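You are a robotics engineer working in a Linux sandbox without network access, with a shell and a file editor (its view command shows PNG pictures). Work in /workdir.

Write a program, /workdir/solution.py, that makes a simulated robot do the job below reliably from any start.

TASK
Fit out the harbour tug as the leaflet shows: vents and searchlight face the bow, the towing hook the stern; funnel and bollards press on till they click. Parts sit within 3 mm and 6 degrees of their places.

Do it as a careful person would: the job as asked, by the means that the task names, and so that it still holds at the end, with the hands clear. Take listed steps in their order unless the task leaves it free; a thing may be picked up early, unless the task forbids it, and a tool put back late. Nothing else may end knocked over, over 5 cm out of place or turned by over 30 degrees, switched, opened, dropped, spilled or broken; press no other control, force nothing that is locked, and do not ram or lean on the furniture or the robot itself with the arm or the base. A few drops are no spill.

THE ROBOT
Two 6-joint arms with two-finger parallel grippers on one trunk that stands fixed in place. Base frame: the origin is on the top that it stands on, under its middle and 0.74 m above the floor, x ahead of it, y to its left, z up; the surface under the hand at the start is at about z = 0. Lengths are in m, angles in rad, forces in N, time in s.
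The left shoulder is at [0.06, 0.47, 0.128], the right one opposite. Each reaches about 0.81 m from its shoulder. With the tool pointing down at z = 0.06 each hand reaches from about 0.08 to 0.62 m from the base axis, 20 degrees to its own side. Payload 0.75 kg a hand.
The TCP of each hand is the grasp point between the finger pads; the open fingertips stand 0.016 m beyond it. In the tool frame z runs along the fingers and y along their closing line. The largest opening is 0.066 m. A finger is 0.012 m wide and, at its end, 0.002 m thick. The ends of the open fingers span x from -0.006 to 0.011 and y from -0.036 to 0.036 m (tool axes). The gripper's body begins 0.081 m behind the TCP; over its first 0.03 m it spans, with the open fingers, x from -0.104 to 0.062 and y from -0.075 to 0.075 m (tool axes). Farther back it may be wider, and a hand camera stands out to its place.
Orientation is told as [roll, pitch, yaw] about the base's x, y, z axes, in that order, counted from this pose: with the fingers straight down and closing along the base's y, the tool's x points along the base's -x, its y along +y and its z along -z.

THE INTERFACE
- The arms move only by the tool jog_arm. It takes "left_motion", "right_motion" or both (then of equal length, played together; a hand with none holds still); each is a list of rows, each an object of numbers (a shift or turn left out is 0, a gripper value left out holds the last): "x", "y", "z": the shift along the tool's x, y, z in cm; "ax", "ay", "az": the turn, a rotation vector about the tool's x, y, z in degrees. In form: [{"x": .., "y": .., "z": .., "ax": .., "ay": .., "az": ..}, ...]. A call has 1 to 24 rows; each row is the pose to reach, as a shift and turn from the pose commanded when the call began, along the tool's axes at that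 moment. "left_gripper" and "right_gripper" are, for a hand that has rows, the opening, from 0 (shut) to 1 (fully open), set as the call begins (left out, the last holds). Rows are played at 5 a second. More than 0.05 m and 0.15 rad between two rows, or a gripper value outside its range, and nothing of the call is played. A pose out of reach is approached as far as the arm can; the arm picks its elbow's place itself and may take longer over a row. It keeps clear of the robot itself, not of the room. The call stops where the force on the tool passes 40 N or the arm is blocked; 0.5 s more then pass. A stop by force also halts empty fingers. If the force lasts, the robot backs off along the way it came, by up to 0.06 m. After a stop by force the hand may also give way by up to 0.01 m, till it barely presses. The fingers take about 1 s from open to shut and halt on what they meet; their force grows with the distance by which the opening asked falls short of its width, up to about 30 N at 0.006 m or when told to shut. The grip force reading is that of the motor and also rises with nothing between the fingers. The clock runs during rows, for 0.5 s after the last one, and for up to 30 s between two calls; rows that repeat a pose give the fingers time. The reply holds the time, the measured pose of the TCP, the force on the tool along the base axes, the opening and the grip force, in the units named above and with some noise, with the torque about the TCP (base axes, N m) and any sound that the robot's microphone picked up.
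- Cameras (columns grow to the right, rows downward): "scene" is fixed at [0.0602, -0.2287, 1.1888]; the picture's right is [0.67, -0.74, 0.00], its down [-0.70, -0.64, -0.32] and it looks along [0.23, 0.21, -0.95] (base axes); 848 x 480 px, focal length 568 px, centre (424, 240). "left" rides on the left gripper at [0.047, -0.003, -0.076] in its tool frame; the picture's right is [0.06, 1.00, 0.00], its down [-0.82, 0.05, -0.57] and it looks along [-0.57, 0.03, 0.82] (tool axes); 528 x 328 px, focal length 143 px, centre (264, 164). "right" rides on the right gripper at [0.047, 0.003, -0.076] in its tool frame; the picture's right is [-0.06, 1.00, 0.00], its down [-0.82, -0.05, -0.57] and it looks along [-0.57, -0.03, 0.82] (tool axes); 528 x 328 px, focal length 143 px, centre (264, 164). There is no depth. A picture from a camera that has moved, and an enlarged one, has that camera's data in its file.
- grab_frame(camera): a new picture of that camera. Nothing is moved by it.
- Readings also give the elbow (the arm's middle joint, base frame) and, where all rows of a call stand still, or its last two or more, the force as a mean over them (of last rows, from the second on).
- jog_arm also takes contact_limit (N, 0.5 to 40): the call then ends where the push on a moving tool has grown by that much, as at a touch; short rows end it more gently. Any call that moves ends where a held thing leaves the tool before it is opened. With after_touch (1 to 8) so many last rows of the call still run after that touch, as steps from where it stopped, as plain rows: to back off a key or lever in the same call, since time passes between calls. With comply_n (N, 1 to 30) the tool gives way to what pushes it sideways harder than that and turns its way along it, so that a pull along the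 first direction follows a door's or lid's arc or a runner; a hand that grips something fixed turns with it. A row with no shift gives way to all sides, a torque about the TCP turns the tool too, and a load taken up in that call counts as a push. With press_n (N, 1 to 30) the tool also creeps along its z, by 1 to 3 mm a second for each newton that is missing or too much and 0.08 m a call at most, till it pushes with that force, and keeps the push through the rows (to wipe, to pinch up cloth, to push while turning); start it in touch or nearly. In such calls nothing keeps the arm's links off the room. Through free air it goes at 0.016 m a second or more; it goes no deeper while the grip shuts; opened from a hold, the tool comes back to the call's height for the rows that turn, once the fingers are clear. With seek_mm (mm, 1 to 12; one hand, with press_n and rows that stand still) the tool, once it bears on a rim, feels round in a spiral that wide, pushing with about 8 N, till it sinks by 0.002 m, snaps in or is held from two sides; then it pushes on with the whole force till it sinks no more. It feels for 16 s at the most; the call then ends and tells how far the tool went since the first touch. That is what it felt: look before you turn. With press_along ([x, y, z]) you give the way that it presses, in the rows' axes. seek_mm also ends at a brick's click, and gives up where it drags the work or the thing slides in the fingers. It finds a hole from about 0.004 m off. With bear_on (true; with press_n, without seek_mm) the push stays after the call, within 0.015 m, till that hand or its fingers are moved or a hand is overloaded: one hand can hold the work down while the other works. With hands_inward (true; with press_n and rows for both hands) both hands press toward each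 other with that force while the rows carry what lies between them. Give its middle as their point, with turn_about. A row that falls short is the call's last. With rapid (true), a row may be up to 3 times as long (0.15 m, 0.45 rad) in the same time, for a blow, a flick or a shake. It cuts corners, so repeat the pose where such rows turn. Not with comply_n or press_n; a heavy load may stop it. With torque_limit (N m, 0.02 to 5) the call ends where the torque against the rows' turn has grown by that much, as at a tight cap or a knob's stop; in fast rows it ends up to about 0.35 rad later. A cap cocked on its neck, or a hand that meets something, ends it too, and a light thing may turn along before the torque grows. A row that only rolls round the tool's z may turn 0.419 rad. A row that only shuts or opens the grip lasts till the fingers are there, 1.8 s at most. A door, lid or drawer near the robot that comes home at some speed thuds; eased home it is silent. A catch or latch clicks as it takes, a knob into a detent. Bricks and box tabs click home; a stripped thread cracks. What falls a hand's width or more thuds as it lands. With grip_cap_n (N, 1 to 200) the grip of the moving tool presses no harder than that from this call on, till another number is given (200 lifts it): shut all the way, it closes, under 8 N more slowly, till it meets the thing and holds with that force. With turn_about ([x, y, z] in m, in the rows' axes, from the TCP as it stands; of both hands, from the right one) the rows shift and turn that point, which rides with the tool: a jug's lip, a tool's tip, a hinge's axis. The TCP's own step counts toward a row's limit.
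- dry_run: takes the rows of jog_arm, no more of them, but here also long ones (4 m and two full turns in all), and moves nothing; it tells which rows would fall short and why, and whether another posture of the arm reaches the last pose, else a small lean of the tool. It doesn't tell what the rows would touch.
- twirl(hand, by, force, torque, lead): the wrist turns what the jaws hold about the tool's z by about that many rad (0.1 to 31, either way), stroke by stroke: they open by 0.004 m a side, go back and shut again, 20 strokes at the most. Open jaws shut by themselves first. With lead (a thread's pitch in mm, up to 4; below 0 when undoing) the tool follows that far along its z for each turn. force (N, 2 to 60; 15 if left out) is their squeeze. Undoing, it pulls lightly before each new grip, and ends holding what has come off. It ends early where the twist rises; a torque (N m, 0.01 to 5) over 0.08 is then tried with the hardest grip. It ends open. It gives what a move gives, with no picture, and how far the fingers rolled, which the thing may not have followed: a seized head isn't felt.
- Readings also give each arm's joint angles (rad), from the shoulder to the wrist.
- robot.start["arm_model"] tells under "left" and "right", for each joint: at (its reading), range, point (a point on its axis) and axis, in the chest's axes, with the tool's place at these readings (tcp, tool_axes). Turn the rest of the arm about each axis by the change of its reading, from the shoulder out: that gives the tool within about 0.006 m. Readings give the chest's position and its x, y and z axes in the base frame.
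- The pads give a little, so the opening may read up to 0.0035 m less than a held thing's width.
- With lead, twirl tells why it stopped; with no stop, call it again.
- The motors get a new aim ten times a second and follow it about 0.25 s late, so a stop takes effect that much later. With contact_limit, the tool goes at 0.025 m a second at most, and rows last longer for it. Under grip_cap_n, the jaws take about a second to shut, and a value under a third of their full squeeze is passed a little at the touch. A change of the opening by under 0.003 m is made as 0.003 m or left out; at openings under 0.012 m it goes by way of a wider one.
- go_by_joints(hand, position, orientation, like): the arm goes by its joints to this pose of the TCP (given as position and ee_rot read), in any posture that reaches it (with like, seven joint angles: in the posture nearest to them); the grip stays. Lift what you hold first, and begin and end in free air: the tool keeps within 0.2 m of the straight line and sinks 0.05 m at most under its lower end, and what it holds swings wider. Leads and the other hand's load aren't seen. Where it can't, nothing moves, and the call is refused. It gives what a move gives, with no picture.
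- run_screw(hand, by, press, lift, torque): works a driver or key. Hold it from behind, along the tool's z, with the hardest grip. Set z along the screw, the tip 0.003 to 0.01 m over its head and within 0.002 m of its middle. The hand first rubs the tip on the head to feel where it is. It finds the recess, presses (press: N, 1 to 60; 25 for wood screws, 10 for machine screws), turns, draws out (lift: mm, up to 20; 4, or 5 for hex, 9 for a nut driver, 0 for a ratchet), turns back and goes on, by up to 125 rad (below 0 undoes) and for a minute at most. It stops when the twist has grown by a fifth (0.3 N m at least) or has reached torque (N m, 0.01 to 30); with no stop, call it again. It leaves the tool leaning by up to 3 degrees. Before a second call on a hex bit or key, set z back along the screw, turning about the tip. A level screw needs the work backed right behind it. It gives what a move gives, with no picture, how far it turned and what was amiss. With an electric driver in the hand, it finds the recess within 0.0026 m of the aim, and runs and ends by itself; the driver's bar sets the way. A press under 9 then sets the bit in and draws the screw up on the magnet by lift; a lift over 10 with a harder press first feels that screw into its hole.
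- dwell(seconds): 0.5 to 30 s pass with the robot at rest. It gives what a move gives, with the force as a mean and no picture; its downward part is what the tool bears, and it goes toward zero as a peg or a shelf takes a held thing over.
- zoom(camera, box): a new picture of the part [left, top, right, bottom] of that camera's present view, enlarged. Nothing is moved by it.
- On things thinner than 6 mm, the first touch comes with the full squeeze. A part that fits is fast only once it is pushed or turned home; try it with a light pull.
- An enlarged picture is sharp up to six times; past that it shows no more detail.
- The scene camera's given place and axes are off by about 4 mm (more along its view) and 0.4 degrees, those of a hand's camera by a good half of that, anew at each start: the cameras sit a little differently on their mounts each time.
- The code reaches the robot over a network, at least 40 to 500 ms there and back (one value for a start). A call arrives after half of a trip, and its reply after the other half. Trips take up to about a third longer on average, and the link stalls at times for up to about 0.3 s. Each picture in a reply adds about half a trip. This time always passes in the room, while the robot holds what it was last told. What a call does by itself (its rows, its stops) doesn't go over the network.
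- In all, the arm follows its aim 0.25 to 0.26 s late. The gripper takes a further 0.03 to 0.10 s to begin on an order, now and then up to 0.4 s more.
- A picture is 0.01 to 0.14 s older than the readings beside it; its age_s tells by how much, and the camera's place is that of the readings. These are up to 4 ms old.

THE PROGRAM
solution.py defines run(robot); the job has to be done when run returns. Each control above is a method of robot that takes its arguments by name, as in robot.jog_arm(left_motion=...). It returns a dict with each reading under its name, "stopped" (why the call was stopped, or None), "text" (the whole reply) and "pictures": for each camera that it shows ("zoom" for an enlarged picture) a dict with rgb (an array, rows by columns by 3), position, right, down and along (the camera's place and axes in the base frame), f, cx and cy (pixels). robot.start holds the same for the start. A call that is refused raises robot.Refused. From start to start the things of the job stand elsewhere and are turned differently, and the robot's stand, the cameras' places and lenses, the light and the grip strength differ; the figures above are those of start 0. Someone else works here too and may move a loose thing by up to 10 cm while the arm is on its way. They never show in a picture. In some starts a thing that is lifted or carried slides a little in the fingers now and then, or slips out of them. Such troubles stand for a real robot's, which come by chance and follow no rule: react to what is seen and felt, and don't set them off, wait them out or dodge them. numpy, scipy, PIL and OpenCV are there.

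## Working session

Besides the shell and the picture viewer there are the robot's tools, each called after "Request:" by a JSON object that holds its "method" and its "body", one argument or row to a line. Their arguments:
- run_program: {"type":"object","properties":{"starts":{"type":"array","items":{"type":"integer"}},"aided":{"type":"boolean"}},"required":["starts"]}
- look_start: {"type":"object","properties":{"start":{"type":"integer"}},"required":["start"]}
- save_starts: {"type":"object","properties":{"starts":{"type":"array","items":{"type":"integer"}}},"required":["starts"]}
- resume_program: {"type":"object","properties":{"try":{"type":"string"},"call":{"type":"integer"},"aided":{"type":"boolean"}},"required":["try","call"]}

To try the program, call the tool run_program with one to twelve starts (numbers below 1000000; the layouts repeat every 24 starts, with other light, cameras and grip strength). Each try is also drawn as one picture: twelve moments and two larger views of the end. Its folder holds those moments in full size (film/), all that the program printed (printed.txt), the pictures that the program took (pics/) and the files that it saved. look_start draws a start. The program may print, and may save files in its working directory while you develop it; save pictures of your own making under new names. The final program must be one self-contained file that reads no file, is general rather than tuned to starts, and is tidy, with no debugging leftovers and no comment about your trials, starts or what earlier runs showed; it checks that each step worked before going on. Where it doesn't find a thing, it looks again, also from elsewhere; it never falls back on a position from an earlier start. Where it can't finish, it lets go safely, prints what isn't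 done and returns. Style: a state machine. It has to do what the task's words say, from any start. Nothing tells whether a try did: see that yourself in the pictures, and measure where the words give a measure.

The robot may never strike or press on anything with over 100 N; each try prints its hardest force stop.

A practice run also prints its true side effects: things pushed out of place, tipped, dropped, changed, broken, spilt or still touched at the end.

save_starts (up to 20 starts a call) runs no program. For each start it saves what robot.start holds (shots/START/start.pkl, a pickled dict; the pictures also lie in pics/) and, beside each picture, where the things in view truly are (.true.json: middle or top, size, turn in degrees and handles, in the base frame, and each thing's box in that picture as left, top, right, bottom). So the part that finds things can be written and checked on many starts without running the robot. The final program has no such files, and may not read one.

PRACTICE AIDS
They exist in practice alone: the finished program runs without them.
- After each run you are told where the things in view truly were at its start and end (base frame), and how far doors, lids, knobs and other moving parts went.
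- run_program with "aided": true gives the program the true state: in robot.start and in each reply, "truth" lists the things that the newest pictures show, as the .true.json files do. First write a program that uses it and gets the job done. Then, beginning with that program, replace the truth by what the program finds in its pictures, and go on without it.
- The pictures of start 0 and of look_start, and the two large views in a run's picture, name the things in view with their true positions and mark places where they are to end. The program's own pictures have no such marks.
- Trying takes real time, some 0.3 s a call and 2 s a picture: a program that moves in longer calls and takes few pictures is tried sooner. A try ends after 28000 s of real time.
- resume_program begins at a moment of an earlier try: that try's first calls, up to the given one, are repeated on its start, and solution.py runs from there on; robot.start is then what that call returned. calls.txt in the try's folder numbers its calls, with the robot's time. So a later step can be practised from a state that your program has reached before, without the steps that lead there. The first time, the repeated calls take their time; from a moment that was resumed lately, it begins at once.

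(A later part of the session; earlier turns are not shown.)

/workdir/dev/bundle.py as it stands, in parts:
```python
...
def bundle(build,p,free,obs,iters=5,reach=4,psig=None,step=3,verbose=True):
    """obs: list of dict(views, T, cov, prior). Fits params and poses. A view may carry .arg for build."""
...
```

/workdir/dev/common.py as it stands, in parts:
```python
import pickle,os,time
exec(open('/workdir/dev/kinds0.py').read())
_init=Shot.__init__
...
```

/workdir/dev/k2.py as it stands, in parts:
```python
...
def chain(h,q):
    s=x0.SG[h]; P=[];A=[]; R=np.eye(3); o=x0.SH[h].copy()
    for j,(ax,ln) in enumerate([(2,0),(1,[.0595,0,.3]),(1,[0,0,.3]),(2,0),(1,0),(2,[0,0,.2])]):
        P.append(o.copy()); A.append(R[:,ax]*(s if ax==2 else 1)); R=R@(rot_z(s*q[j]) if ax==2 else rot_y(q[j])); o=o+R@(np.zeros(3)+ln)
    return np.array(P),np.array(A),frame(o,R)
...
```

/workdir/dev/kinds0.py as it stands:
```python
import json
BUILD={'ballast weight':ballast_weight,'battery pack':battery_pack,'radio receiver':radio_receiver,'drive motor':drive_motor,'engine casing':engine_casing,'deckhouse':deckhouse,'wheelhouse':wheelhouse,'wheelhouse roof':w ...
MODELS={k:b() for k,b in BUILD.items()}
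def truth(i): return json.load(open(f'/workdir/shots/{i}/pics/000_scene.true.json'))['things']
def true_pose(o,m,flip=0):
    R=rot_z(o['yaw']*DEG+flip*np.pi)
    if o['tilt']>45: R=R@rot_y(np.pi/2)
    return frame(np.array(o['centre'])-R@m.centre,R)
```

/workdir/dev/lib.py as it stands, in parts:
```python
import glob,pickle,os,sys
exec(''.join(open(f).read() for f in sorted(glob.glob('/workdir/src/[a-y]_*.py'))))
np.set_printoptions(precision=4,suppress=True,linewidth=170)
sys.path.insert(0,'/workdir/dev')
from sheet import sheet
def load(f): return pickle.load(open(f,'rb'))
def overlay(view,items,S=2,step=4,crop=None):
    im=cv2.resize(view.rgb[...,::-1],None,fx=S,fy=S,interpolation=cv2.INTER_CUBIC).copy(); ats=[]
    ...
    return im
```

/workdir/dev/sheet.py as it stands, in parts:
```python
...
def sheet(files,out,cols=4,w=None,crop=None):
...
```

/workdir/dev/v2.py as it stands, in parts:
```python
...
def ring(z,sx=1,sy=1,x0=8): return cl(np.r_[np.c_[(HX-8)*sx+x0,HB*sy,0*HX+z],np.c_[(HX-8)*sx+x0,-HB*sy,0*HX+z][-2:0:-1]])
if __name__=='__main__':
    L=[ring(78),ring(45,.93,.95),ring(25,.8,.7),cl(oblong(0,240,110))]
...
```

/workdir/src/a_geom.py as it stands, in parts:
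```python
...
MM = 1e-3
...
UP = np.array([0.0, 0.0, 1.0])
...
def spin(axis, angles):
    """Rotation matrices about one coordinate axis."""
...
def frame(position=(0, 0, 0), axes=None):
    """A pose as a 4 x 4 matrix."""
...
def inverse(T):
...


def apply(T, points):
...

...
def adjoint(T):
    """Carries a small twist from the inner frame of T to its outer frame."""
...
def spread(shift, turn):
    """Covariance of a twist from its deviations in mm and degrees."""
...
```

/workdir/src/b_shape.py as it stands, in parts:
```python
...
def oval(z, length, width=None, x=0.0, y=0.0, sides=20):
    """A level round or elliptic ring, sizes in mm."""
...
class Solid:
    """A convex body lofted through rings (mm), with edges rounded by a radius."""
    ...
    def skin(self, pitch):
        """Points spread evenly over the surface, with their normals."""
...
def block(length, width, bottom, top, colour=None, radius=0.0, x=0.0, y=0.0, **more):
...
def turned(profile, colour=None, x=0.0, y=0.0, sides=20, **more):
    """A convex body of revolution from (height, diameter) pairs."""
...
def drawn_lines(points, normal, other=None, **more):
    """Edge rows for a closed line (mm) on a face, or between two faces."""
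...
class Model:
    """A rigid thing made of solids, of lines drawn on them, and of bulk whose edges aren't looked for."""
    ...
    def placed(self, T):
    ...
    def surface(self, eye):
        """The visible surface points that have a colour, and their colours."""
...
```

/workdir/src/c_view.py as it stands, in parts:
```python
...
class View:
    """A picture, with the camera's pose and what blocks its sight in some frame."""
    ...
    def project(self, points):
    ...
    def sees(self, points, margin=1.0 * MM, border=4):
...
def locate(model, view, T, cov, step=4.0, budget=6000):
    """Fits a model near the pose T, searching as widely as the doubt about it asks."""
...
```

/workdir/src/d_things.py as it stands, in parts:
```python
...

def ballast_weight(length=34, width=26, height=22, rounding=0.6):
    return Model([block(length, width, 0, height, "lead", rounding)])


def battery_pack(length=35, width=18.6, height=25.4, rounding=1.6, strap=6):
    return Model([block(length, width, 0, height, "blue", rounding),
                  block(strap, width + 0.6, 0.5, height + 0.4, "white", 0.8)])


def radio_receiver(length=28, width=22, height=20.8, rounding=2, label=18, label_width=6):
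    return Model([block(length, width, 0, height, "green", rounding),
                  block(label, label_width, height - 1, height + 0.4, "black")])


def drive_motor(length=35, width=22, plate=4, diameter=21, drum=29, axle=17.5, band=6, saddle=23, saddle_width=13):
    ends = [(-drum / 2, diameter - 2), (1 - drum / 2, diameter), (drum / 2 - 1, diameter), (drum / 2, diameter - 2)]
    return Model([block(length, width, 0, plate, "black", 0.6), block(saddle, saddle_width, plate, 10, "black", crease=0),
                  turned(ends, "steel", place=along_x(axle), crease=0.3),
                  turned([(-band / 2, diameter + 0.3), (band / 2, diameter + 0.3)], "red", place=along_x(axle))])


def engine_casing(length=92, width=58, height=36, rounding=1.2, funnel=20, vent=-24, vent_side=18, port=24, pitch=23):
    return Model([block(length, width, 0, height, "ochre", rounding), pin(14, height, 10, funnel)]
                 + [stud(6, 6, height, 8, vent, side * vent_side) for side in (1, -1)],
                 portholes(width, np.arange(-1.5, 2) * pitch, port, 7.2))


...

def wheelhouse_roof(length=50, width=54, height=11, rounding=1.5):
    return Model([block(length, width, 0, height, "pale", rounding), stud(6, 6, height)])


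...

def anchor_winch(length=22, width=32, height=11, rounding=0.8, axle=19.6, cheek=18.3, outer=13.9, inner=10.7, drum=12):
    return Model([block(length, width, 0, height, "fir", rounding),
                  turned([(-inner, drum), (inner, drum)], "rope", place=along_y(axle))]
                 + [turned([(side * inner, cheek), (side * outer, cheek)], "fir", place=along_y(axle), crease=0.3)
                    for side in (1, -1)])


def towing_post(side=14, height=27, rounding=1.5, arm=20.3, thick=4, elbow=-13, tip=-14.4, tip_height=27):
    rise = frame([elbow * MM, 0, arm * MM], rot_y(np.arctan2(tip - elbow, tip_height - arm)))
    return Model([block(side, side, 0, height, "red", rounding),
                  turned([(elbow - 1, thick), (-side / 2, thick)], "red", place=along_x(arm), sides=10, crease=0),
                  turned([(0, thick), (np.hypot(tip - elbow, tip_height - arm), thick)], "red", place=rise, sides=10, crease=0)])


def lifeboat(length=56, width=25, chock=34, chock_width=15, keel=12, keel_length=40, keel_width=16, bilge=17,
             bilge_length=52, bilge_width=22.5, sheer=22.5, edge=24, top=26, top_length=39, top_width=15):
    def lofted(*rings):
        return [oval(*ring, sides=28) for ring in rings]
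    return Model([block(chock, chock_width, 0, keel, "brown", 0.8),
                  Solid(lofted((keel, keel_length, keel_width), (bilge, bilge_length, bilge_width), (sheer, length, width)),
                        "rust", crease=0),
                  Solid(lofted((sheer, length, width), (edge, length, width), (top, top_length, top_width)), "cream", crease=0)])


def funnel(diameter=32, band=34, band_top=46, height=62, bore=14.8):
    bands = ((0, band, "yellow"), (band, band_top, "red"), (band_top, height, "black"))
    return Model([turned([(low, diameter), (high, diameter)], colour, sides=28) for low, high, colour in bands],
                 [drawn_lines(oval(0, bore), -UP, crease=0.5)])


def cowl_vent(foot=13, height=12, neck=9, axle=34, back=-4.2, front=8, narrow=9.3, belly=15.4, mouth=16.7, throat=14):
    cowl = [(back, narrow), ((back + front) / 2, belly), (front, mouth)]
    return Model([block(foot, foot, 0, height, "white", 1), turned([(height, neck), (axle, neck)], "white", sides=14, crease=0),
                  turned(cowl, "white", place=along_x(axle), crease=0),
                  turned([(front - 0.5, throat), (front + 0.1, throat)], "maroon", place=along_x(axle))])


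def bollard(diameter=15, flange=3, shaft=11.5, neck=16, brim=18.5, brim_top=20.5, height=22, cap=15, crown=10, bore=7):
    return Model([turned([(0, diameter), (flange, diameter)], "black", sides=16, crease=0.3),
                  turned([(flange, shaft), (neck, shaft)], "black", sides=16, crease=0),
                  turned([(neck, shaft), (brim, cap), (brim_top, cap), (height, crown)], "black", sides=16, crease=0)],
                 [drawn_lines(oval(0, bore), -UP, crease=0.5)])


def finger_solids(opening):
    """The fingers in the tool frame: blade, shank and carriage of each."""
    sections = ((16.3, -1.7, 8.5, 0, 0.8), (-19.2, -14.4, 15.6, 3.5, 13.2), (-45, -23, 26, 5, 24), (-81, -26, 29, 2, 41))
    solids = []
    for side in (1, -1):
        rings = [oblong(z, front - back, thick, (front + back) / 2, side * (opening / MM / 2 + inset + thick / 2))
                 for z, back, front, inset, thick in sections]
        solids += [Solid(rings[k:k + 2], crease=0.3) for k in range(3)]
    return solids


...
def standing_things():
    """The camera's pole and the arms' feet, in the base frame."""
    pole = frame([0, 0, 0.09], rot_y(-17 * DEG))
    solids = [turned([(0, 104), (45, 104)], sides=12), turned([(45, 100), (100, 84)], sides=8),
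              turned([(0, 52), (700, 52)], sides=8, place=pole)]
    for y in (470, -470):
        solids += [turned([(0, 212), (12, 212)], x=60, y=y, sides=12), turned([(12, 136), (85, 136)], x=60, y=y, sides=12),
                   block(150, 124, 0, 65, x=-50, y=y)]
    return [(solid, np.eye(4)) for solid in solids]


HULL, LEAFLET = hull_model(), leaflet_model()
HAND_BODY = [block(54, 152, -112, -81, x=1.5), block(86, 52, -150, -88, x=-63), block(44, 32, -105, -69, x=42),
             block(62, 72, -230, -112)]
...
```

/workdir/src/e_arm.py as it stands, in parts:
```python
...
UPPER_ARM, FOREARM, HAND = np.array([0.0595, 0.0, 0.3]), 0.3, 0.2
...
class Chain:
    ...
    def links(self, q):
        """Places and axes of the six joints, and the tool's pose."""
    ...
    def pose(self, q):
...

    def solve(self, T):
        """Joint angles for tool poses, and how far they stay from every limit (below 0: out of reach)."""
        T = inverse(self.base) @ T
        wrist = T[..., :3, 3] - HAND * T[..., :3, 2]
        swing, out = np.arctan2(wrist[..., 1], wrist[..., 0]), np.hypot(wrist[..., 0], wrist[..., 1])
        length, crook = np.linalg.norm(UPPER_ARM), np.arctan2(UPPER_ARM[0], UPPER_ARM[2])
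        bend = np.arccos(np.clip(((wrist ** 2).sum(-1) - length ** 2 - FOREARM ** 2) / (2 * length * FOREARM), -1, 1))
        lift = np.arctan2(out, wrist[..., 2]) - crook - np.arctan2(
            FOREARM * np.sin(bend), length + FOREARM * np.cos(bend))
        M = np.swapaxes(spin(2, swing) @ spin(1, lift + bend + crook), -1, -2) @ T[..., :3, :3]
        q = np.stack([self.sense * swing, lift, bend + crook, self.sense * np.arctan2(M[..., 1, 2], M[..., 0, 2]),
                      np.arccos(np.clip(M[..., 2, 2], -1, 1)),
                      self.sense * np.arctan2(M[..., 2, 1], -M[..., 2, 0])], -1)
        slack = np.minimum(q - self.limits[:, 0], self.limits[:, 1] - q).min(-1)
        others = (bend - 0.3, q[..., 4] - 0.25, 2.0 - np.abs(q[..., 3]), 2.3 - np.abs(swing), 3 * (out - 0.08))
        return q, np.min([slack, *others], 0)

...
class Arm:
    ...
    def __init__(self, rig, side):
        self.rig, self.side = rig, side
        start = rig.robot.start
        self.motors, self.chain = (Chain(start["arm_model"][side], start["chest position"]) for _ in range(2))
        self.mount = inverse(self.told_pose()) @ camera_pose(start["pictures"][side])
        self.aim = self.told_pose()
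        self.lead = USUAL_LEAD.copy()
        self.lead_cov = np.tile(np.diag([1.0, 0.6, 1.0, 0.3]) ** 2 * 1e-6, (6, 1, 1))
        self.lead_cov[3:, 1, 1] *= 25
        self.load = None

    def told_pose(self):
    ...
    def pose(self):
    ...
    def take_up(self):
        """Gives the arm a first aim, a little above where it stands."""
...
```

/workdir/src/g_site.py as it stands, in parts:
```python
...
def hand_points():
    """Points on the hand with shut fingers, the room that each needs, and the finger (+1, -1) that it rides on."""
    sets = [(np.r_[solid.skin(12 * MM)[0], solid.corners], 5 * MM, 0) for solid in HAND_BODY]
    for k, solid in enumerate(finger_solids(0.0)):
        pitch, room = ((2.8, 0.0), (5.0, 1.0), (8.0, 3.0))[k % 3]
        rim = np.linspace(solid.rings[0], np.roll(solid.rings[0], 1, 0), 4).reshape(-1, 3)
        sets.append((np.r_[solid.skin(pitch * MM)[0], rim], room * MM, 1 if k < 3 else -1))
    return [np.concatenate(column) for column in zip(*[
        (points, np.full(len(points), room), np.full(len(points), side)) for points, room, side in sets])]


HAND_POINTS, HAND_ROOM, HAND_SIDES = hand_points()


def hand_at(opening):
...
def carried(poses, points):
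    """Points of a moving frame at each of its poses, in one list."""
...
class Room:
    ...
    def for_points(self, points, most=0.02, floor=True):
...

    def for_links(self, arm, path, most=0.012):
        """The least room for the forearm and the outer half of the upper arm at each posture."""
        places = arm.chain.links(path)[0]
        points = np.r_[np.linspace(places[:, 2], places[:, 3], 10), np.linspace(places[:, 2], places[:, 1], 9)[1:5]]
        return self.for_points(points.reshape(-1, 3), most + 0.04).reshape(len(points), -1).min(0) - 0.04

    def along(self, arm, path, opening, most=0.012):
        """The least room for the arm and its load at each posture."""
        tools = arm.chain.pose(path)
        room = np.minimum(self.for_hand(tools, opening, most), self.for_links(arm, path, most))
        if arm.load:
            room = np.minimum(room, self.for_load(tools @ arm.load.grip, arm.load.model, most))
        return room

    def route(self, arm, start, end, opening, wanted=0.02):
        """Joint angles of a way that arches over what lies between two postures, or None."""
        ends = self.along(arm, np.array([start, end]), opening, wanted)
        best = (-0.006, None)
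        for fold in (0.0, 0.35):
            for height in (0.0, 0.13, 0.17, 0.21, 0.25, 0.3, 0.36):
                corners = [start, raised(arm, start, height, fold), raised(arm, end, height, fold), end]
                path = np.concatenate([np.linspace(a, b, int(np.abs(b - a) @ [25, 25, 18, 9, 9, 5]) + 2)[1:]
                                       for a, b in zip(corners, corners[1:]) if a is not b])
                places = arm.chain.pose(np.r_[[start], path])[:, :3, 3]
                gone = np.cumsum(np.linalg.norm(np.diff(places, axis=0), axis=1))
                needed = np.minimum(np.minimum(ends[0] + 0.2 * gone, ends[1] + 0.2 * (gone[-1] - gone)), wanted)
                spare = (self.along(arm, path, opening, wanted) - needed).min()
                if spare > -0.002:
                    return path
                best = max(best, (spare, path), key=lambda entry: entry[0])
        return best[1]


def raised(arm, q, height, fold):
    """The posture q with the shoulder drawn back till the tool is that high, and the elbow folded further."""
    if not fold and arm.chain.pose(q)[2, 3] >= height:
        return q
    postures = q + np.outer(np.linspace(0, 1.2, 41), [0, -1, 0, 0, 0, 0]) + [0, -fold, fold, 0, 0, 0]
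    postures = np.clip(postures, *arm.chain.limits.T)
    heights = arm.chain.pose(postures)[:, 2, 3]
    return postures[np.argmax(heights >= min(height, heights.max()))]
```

```bash
cd /workdir; python3 - <<'E'
s=open('src/e_arm.py').read()
a=s.index("        length, crook = np.linalg.norm(UPPER_ARM)"); b=s.index("        M = np.swapaxes(spin(2, swing)")
s=s[:a]+"        lift, elbow = self.bends(out, wrist[..., 2])\n"+s[b:]
s=s.replace("spin(1, lift + bend + crook)","spin(1, lift + elbow)").replace("lift, bend + crook, self","lift, elbow, self").replace("(bend - 0.3, q[..., 4] - 0.25,","(elbow - 0.5, q[..., 4] - 0.25,").replace("3 * (out - 0.08)","3 * (out - 0.12)")
s=s.replace('''    def solve(self, T):''','''    @staticmethod
    def bends(out, up):
        """The shoulder's and the elbow's angles that put the wrist that far out from the shoulder and above it."""
        length, crook = np.linalg.norm(UPPER_ARM), np.arctan2(UPPER_ARM[0], UPPER_ARM[2])
        bend = np.arccos(np.clip((out ** 2 + up ** 2 - length ** 2 - FOREARM ** 2) / (2 * length * FOREARM), -1, 1))
        lift = np.arctan2(out, up) - crook - np.arctan2(FOREARM * np.sin(bend), length + FOREARM * np.cos(bend))
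        return lift, bend + crook

    def raised(self, q, height, drawn_in):
        """A posture like q with the tool that high, and the wrist drawn by a share toward mid reach."""
        places, _, tool = self.links(q)
        if not drawn_in and tool[2, 3] >= height:
            return q
        wrist = places[3] - places[0]
        out, up = np.hypot(*wrist[:2]), wrist[2] + np.linspace(0, 0.32, 33)
        out = np.minimum(out + drawn_in * (0.3 - out), np.sqrt(np.maximum(0.585 ** 2 - up ** 2, 0.04)))
        postures = np.tile(q, (len(up), 1))
        postures[:, 1], postures[:, 2] = self.bends(out, up)
        postures[:, 4] = np.clip(q[4] - np.cos(q[3]) * (postures - q)[:, 1:3].sum(1), 0.3, max(q[4], 1.6))
        heights = self.pose(postures)[:, 2, 3]
        return postures[np.argmax(heights >= min(height, heights.max()))]

    def solve(self, T):''')
s=s.replace('''                self.aim = self.told_pose()
                return reading["stopped"]
''','''                self.aim = self.told_pose()
                return reading["stopped"]
            if "out of reach" in reading["text"]:
                self.take_up()
                return "the arm fell short"
''')
open('src/e_arm.py','w').write(s)
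s=open('src/g_site.py').read()
s=s[:s.index("\n\ndef raised(")]
s=s.replace("raised(arm, start, height, fold), raised(arm, end, height, fold), end]","*(arm.chain.raised(q, height, drawn_in) for q in (start, end)), end]").replace("for fold in (0.0, 0.35):","for drawn_in in (0.0, 0.7):")
a=s.index("    def for_links("); b=s.index("    def along(")
s=s[:a]+'''    def for_links(self, arm, path, most=0.012):
        """The least room that the forearm and the upper arm have, and that they leave the hand, at each posture."""
        places, _, tools = arm.chain.links(path)
        upper, fore = np.linspace(places[:, 1], places[:, 2], 11), np.linspace(places[:, 2], places[:, 3], 11)
        points = np.r_[upper[6:], fore]
        room = self.for_points(points.reshape(-1, 3), most + 0.04).reshape(len(points), -1).min(0) - 0.04
        hand = carried(tools, HAND_CORNERS).reshape(len(path), -1, 1, 3)
        for link, radius in ((upper, 0.045), (fore[:-1], 0.028)):
            room = np.minimum(room, np.linalg.norm(hand - link.swapaxes(0, 1)[:, None], axis=-1).min((1, 2)) - radius)
        return room

'''+s[b:]
s=s.replace('''HAND_POINTS, HAND_ROOM, HAND_SIDES = hand_points()
''','''HAND_POINTS, HAND_ROOM, HAND_SIDES = hand_points()
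HAND_CORNERS = np.concatenate([solid.corners for solid in HAND_BODY[:3]])
''')
s=s.replace("((2.8, 0.0), (5.0, 1.0), (8.0, 3.0))","((3.2, 0.0), (6.0, 1.0), (11.0, 3.0))").replace("solid.skin(12 * MM)[0], solid.corners], 5 * MM","solid.skin(15 * MM)[0], solid.corners], 6 * MM")
open('src/g_site.py','w').write(s)
s=open('src/d_things.py').read()
s=s.replace("                   block(150, 124, 0, 65, x=-50, y=y)]","                   turned([(85, 112), (165, 112)], x=60, y=y, sides=12), block(150, 124, 0, 65, x=-50, y=y)]")
open('src/d_things.py','w').write(s)
E
cat > dev/refit.py <<'E'
from lib import *
from bundle import bundle, show
import inspect
exec(open('dev/kinds0.py').read())
def dview(f,extra=()):
    d=load(f); B=HULL.placed(d['hull'])+standing_things()+list(extra)
    if d['leaflet'] is not None: B+=LEAFLET.placed(d['leaflet'])
    if d['tool'] is not None: B+=[(s,d['tool']) for s in finger_solids(d['opening'])]
    v=View(d,d['est'],B); v.d=d; v.name=f; return v
def flat(T,xy,z,tilt,yaw):
    A=adjoint(frame((0,0,0),T[:3,:3].T)); return A@spread([xy,xy,z],[tilt,tilt,yaw])@A.T
def params(name): return {k:float(v.default) for k,v in inspect.signature(BUILD[name]).parameters.items()}
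def gather(name):
    m=MODELS[name]; obs=[]
    for f in sorted(glob.glob('runs/012_*/d/p*.pkl')):
        o=load(f)['thing']
        if o['name']!=name: continue
        st=int(f.split('start')[1].split('/')[0]); v=dview(f,[x for t in truth(st) if t['name'] in MODELS and np.linalg.norm(np.subtract(t['centre'],o['centre']))>.005 for x in MODELS[t['name']].placed(true_pose(t,MODELS[t['name']]))])
        Ts=[true_pose(o,m,k) for k in (np.arange(0,2,1/6) if name=='deck bollard' else (0,.5,1,1.5) if o['tilt']>45 else (0,))]
        fits=[(locate(m,v,T,flat(T,3,.7,.3,8 if name=='deck bollard' else 1.5),3,1500),T) for T in Ts]
        r,T=max(fits,key=lambda x:x[0].support)
        if r.support>.3 and r.count>40: obs.append(dict(views=[v],T=r.pose,prior=T,cov=flat(T,3,.7,.3,8 if name=='deck bollard' else 1.5),min=.3))
    return obs
if __name__=='__main__':
    ims=[]
    for name in BUILD:
        if sys.argv[1:] and not any(a in name for a in sys.argv[1:]): continue
        p=params(name); b=lambda q:BUILD[name](**q); obs=gather(name)
        for reach in (7,4,3): p,sd=bundle(b,p,list(p),obs,2,reach,verbose=False,psig={k:1. for k in p})
        print(name,len(obs),np.round(np.percentile([o['sup'] for o in obs],[10,50]),2),', '.join(f'{k}={v:.1f}' for k,v in p.items()))
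        obs.sort(key=lambda o:-o['views'][0].pose[2,2]); m=b(p)
        ims+=[overlay(o['views'][0],[(m,o['T'])],1,5,(300,300)) for o in obs[:int(os.environ.get('N',2))]]
    sheet(ims,'t1.png',6 if len(ims)<25 else 8,None if len(ims)<25 else 240)
E
rm t1.png; time python3 dev/refit.py
```

```text
ballast weight 11 [0.64 0.82] length=33.9, width=25.8, height=22.1, rounding=1.0
battery pack 12 [0.67 0.81] length=34.7, width=18.6, height=25.4, rounding=2.6, strap=5.6
radio receiver 13 [0.71 0.82] length=27.9, width=22.0, height=20.9, rounding=1.4, label=18.2, label_width=6.2
drive motor 15 [0.59 0.67] length=35.1, width=21.9, plate=4.8, diameter=21.0, drum=30.1, axle=17.4, band=6.1, saddle=25.3, saddle_width=14.9
engine casing 14 [0.76 0.81] length=92.1, width=58.1, height=36.1, rounding=1.1, funnel=20.0, vent=-24.1, vent_side=18.0, port=25.1, pitch=23.1
deckhouse 12 [0.79 0.84] length=92.3, width=58.3, height=42.1, rounding=1.4, tenon=16.0, tenon_length=23.9, tenon_width=27.9, buoy=-28.0, outside=18.7, inside=9.7, port=29.7, pitch=30.6
wheelhouse 15 [0.7  0.74] length=44.0, width=46.0, height=33.9, rounding=1.2, tenon_length=24.1, tenon_width=28.0, sill=14.3, lintel=27.0, post=3.7
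wheelhouse roof 14 [0.44 0.77] length=50.1, width=54.1, height=11.2, rounding=2.0
tug searchlight 13 [0.64 0.71] foot=12.8, height=11.9, diameter=15.0, drum=15.2, axle=19.5, lens=13.0
mast 14 [0.65 0.69] foot=18.1, height=15.9, thick=7.6, thin=5.5, yard=101.6, yard_length=43.4, spar=2.6, ball=7.7, top=130.8
anchor winch 15 [0.66 0.7 ] length=21.7, width=31.8, height=11.2, rounding=1.0, axle=19.4, cheek=18.1, outer=13.9, inner=10.9, drum=11.9
towing post 14 [0.63 0.76] side=14.1, height=27.3, rounding=1.4, arm=20.1, thick=4.2, elbow=-13.5, tip=-15.2, tip_height=28.3
lifeboat 16 [0.68 0.73] length=57.9, width=25.7, chock=36.2, chock_width=17.8, keel=10.9, keel_length=45.7, keel_width=19.4, bilge=14.4, bilge_length=51.9, bilge_width=24.4, sheer=21.9, edge=21.9, top=25.4, top_length=39.3, top_width=14.3
funnel 13 [0.83 0.88] diameter=32.0, band=34.1, band_top=46.1, height=62.0, bore=14.6
cowl vent 27 [0.63 0.73] foot=13.1, height=12.0, neck=9.4, axle=34.2, back=-4.1, front=8.0, narrow=9.9, belly=15.6, mouth=17.0, throat=14.7
deck bollard 18 [0.57 0.61] diameter=14.8, flange=3.5, shaft=11.7, neck=16.2, brim=18.2, brim_top=20.2, height=22.1, cap=14.8, crown=9.3, bore=6.6
real	0m29.812s
user	0m29.337s
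sys	0m0.604s
```

View /workdir/t1.png

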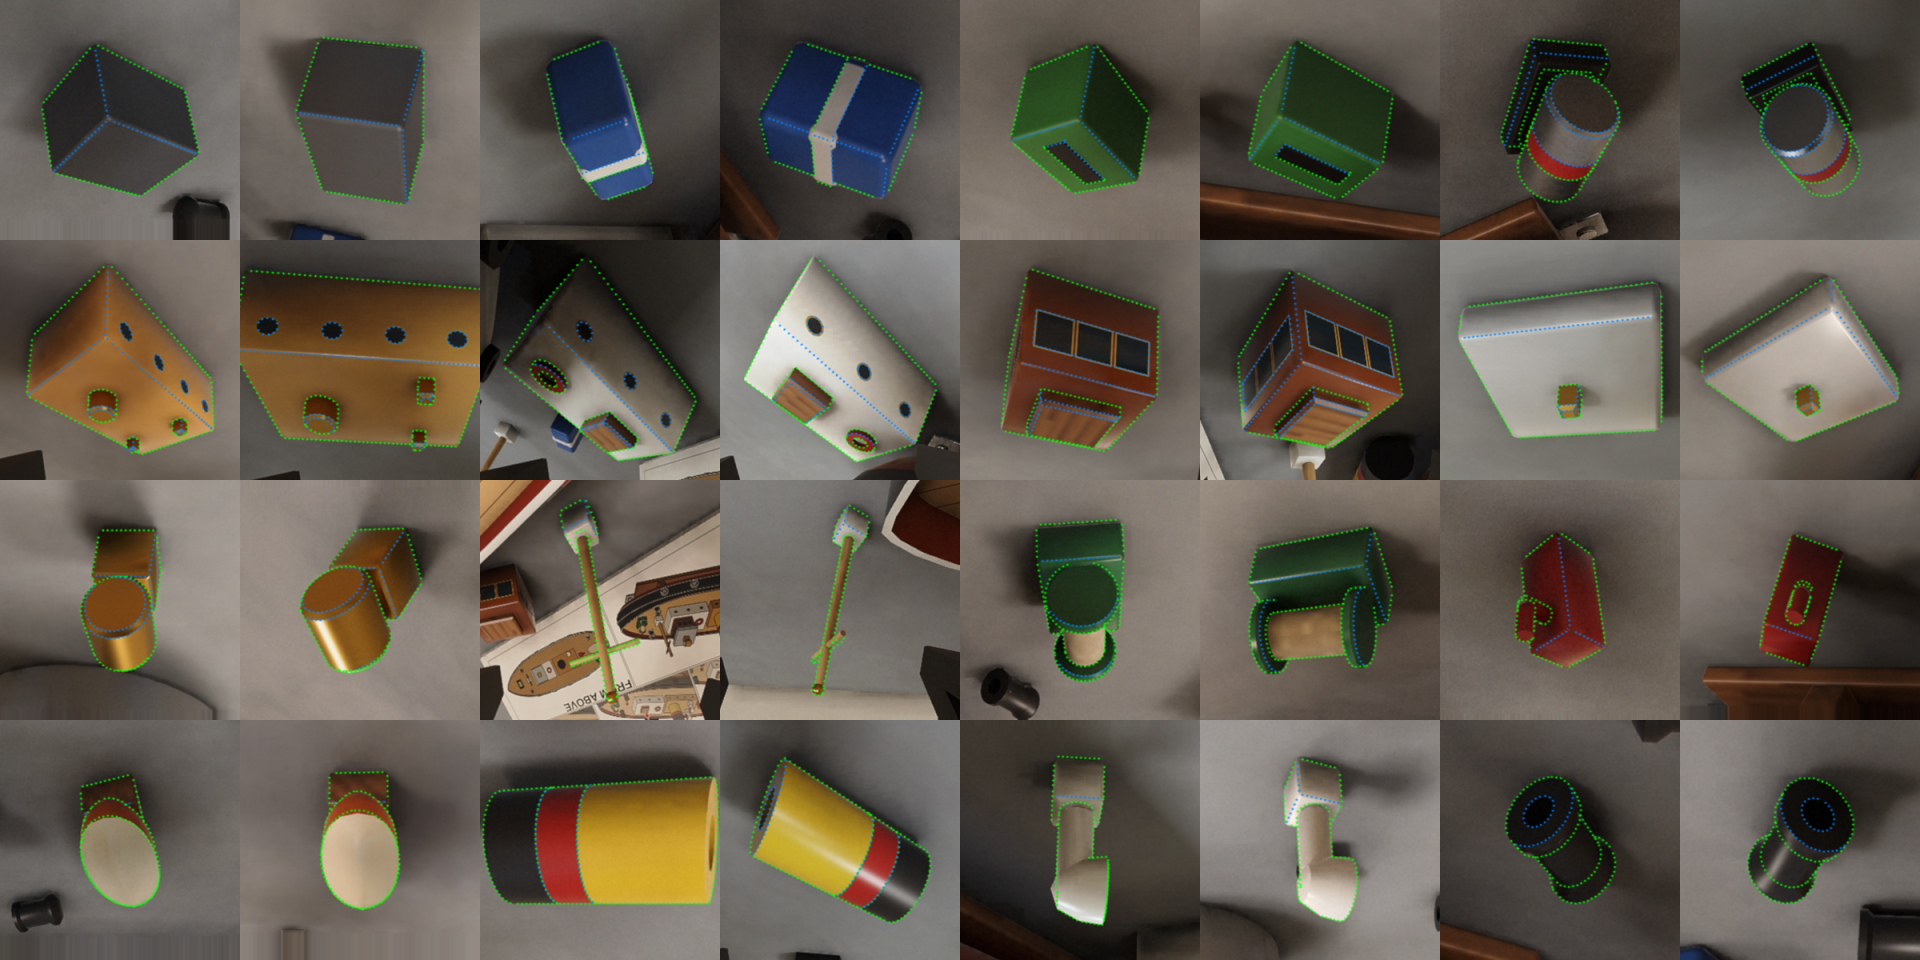

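```bash
cd /workdir; cat > dev/v5.py <<'E'
from refit import *
ims=[]
for name,n in (('lifeboat',8),('deck bollard',7)):
    obs=gather(name); obs.sort(key=lambda o:-o['views'][0].pose[2,2])
    for o in obs[:n]:
        v=o['views'][0]; c=v.project(apply(o['T'],MODELS[name].centre)); im=cv2.getRectSubPix(v.rgb[...,::-1].copy(),(200,200) if n==8 else (150,150),tuple(map(float,c)))
        ims.append((255*(cv2.resize(im,(360,360),interpolation=cv2.INTER_CUBIC)[::-1,::-1]/255.)**.65).astype(np.uint8))
sheet(ims,'t1.png',5)
E
python3 dev/v5.py
```

```text
(no output)
```

View /workdir/t1.png

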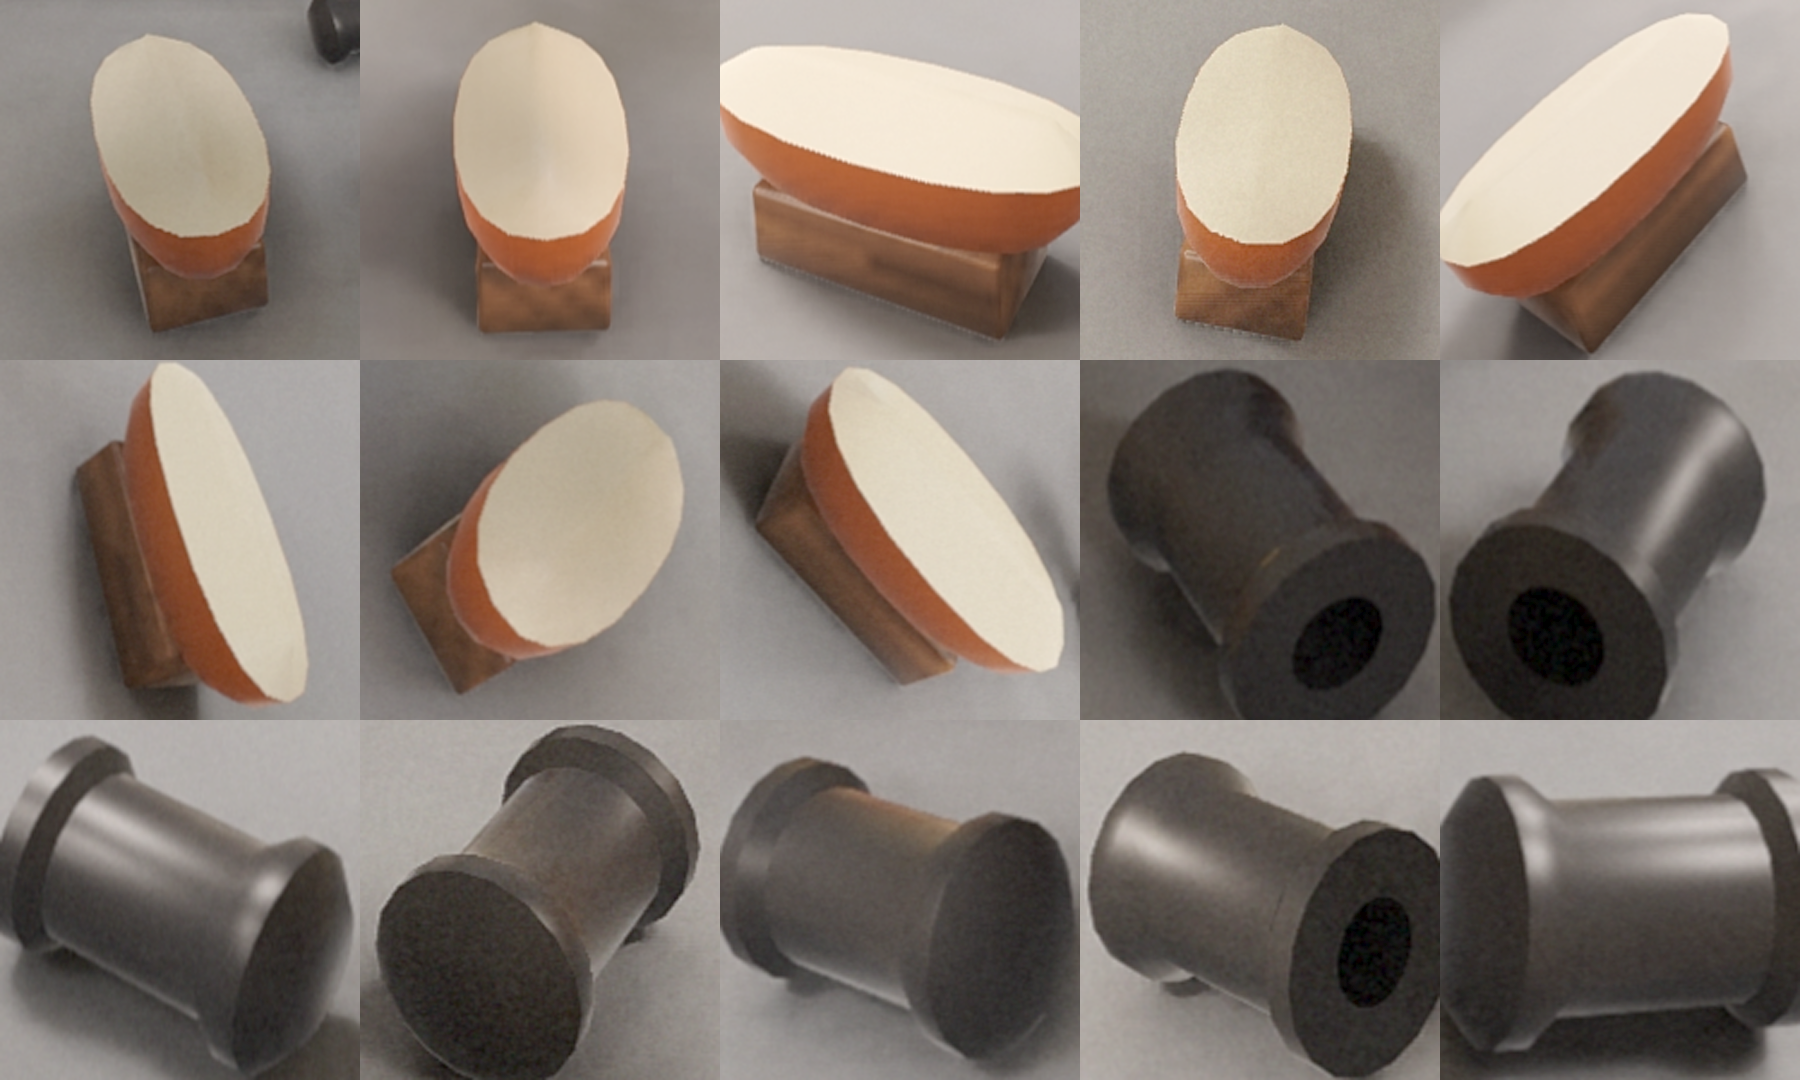

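```bash
cd /workdir; python3 - <<'E'
import re
s=open('src/d_things.py').read()
def setp(fn,**kw):
    global s
    a=s.index(f'def {fn}('); b=s.index('):\n',a); h=s[a:b]
    for k,v in kw.items(): h,n=re.subn(rf'\b{k}=[-\d.]+',f'{k}={v}',h); assert n==1,(fn,k)
    s=s[:a]+h+s[b:]
setp('ballast_weight',rounding=1); setp('battery_pack',length=34.8,width=18.6,height=25.4,rounding=2.5,strap=5.6)
setp('radio_receiver',height=21,rounding=1.4); setp('drive_motor',plate=5,drum=30,axle=17.4,saddle=25.5,saddle_width=15)
setp('engine_casing',port=25); setp('deckhouse',port=29.7,pitch=30.6); setp('wheelhouse',rounding=1.2,sill=14.3,lintel=27,post=3.7)
setp('wheelhouse_roof',rounding=2); setp('searchlight',foot=13,drum=15.2,axle=19.5); setp('mast',height=16,yard=101.7,spar=2.7)
setp('anchor_winch',rounding=1,axle=19.5,cheek=18.1,outer=14,inner=11); setp('towing_post',height=27.3,arm=20,thick=4.2,elbow=-13.5,tip=-15.2,tip_height=28.3)
setp('cowl_vent',neck=9.4,axle=34.1,narrow=9.9,belly=15.6,mouth=17,throat=14.7); setp('funnel',bore=14.6)
a=s.index('def lifeboat('); b=s.index('def funnel(')
s=s[:a]+'''def lifeboat(length=56, width=25, chock=36, chock_width=18, keel=11, keel_length=44, keel_width=18, bilge=15,
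             bilge_length=51, bilge_width=23.5, sheer=22, ridge=26, ridge_length=36, ridge_width=4, fullness=0.85):
    def lofted(*rings):
        a = np.arange(24) * np.pi / 12
        x, y = np.cos(a) / 2, np.sign(np.sin(a)) * np.abs(np.sin(a)) ** fullness / 2
        return [np.c_[x * long, y * wide, np.full(24, z)] for z, long, wide in rings]
    gunwale = (sheer, length, width)
    return Model([block(chock, chock_width, 0, keel, "wood", 0.8),
                  Solid(lofted((keel, keel_length, keel_width), (bilge, bilge_length, bilge_width), gunwale), "rust", crease=0),
                  Solid(lofted(gunwale, (ridge, ridge_length, ridge_width)), "cream", crease=0)])


'''+s[b:]
a=s.index('def bollard('); b=s.index('def finger_solids(')
s=s[:a]+'''def bollard(diameter=15, flange=2.5, shaft=11.7, neck=16.5, brim=18, brim_top=20, height=22, cap=15, crown=6, bore=6.6):
    return Model([turned([(0, diameter), (flange, diameter)], "black", sides=16, crease=0.4),
                  turned([(flange, shaft), (neck, shaft)], "black", sides=16, crease=0),
                  turned([(neck, shaft), (brim, cap), (brim_top, cap), (height, crown)], "black", sides=16, crease=0)],
                 [drawn_lines(oval(0, bore), -UP, crease=0.5)])


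'''+s[b:]
open('src/d_things.py','w').write(s)
E
N=6 python3 dev/refit.py lifeboat bollard
cat > dev/c1.py <<'E'
from refit import *
S={}; G=np.stack(np.meshgrid(np.arange(0,.5,.01),np.arange(-.45,.45,.01),[0.]),-1).reshape(-1,3)
def add(v,m,T,name):
    g=G[v.sees(G,.005)]
    if len(g)<15: return
    at=v.project(g).round().astype(int); grey=np.median(v.image[at[:,1],at[:,0]],0)
    P,C=m.surface(apply(inverse(T),v.pose[:3,3])); P=apply(T,P); k=v.sees(P); at=v.project(P[k]).round().astype(int); c=np.log((v.image[at[:,1],at[:,0]]+10)/(grey+10))
    for n in set(C[k]): x=c[C[k]==n]; S.setdefault((n,name),[]).append(x[np.linspace(0,len(x)-1,30).astype(int)])
    at=v.project(g).round().astype(int); S.setdefault(('table',''),[]).append(np.log((v.image[at[:,1],at[:,0]]+10)/(grey+10))[np.linspace(0,len(g)-1,30).astype(int)])
for name,m in MODELS.items():
    for o in gather(name): add(o['views'][0],m,o['T'],name)
for f in glob.glob('runs/012_*/d/tile*.pkl'):
    v=dview(f)
    for o in truth(int(f.split('start')[1].split('/')[0])):
        if o['name'] not in MODELS or not v.sees(np.array([o['centre']]))[0]: continue
        m=MODELS[o['name']]; r=max([locate(m,v,T,flat(T,2,1,.3,1.5),3,1000) for T in [true_pose(o,m,k) for k in ((0,.5,1,1.5) if o['tilt']>45 else (0,))]],key=lambda r:r.support)
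        if r.support>.55 and r.count>20: add(v,m,r.pose,o['name']); add(v,m,r.pose,o['name'])
pickle.dump(S,open('dev/col.pkl','wb'))
for k in sorted(S):
    c=np.concatenate(S[k]); F=np.c_[c[:,0]-c[:,1],c[:,2]-c[:,1],c.mean(1)]; q=np.percentile(F,[16,50,84],axis=0)
    print(f'{k[0]:7s}{k[1]:16s}',len(S[k]),q[1].round(2),((q[2]-q[0])/2).round(2),np.corrcoef(F.T)[[0,0,1],[1,2,2]].round(1))
E
python3 dev/c1.py
```

```text
lifeboat 16 [0.82 0.86] length=56.2, width=25.4, chock=36.1, chock_width=17.8, keel=10.8, keel_length=44.8, keel_width=19.0, bilge=15.3, bilge_length=52.2, bilge_width=24.2, sheer=21.9, ridge=26.0, ridge_length=36.0, ridge_width=4.0, fullness=0.8
deck bollard 18 [0.54 0.61] diameter=15.0, flange=1.9, shaft=11.9, neck=16.6, brim=18.0, brim_top=20.1, height=22.1, cap=14.8, crown=8.2, bore=6.7
black  deck bollard     22 [ 0.04 -0.03 -1.14] [0.03 0.03 0.39] [-0.5 -0.1  0. ]
black  drive motor      40 [ 0.03 -0.01 -1.28] [0.04 0.03 0.33] [-0.3 -0.1  0.3]
black  funnel           29 [ 0.03 -0.   -1.03] [0.03 0.04 0.3 ] [-0.3 -0.1  0.2]
black  radio receiver   41 [-0.06 -0.14 -0.98] [0.2  0.22 0.19] [ 1.  -0.   0.1]
blue   battery pack     28 [-0.4   0.47 -0.36] [0.12 0.07 0.27] [-0.8 -0.3  0.1]
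brass  engine casing    32 [ 0.34 -0.76 -0.54] [0.15 0.18 0.36] [-0.8 -0.9  0.7]
brass  mast             32 [ 0.29 -0.65 -0.5 ] [0.07 0.21 0.22] [-0.9 -0.8  0.7]
brass  tug searchlight  27 [ 0.3  -0.7  -0.62] [0.11 0.28 0.35] [-0.8 -0.7  0.3]
brass  wheelhouse roof  23 [ 0.23 -0.49 -0.47] [0.1  0.28 0.26] [-0.9 -0.8  0.5]
brown  wheelhouse       33 [ 0.37 -0.24 -0.66] [0.23 0.17 0.46] [-0.9  0.  -0.1]
cream  lifeboat         38 [ 0.02 -0.11  0.36] [0.01 0.02 0.07] [-0.8 -0.8  0.8]
fir    anchor winch     37 [-0.39 -0.31 -0.88] [0.18 0.11 0.42] [0.8 0.2 0.3]
green  radio receiver   41 [-0.5  -0.56 -0.58] [0.1  0.11 0.28] [ 0.9 -0.3 -0.2]
lead   ballast weight   35 [ 0.    0.02 -0.35] [0.02 0.02 0.23] [-0.8 -0.3  0.4]
ochre  engine casing    32 [ 0.26 -0.51 -0.12] [0.08 0.16 0.37] [-0.6 -0.7  0.1]
pale   wheelhouse roof  26 [ 0.01 -0.01  0.16] [0.01 0.01 0.14] [-0.9 -0.7  0.5]
pine   mast             34 [ 0.19 -0.35 -0.02] [0.06 0.1  0.25] [-0.9 -0.8  0.6]
red    funnel           29 [ 1.1  -0.08 -0.6 ] [0.22 0.07 0.23] [-0.1 -0.6  0.3]
red    towing post      30 [ 1.03 -0.08 -0.76] [0.29 0.06 0.43] [-0.7 -0.2  0.2]
rope   anchor winch     37 [ 0.1  -0.21  0.02] [0.03 0.05 0.29] [-0.5 -0.4  0.7]
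rust   lifeboat         12 [ 0.7  -0.44 -0.81] [0.08 0.13 0.17] [-0.8 -0.6  0.3]
steel  drive motor      41 [ 0.03 -0.03 -0.29] [0.05 0.05 0.39] [-0.4 -0.4  0.4]
table                   542 [-0.  0.  0.] [0.02 0.02 0.18] [-0.4 -0.3  0.2]
white  battery pack     28 [ 0.   -0.01  0.44] [0.02 0.05 0.26] [-0.6 -0.  -0.2]
white  cowl vent        55 [ 0.   -0.02  0.41] [0.03 0.05 0.27] [-0.9 -0.8  0.7]
white  deckhouse        34 [ 0.01 -0.02  0.33] [0.03 0.03 0.24] [-0.8 -0.6  0.6]
white  mast             34 [ 0.02 -0.04  0.14] [0.02 0.03 0.38] [-0.9 -0.7  0.6]
white  tug searchlight  25 [ 0.03 -0.1   0.19] [0.02 0.05 0.23] [-0.9 -0.8  0.8]
wood   deckhouse        34 [ 0.31 -0.37 -0.2 ] [0.05 0.08 0.19] [-0.8 -0.5  0.1]
wood   lifeboat         12 [ 0.38 -0.28 -1.05] [0.07 0.08 0.25] [-0.9  0.1 -0.1]
wood   wheelhouse       33 [ 0.34 -0.4  -0.25] [0.1  0.07 0.28] [-0.7 -0.9  0.6]
yellow funnel           29 [ 0.14 -1.05 -0.04] [0.05 0.22 0.19] [-0.3 -0.9  0.3]
```

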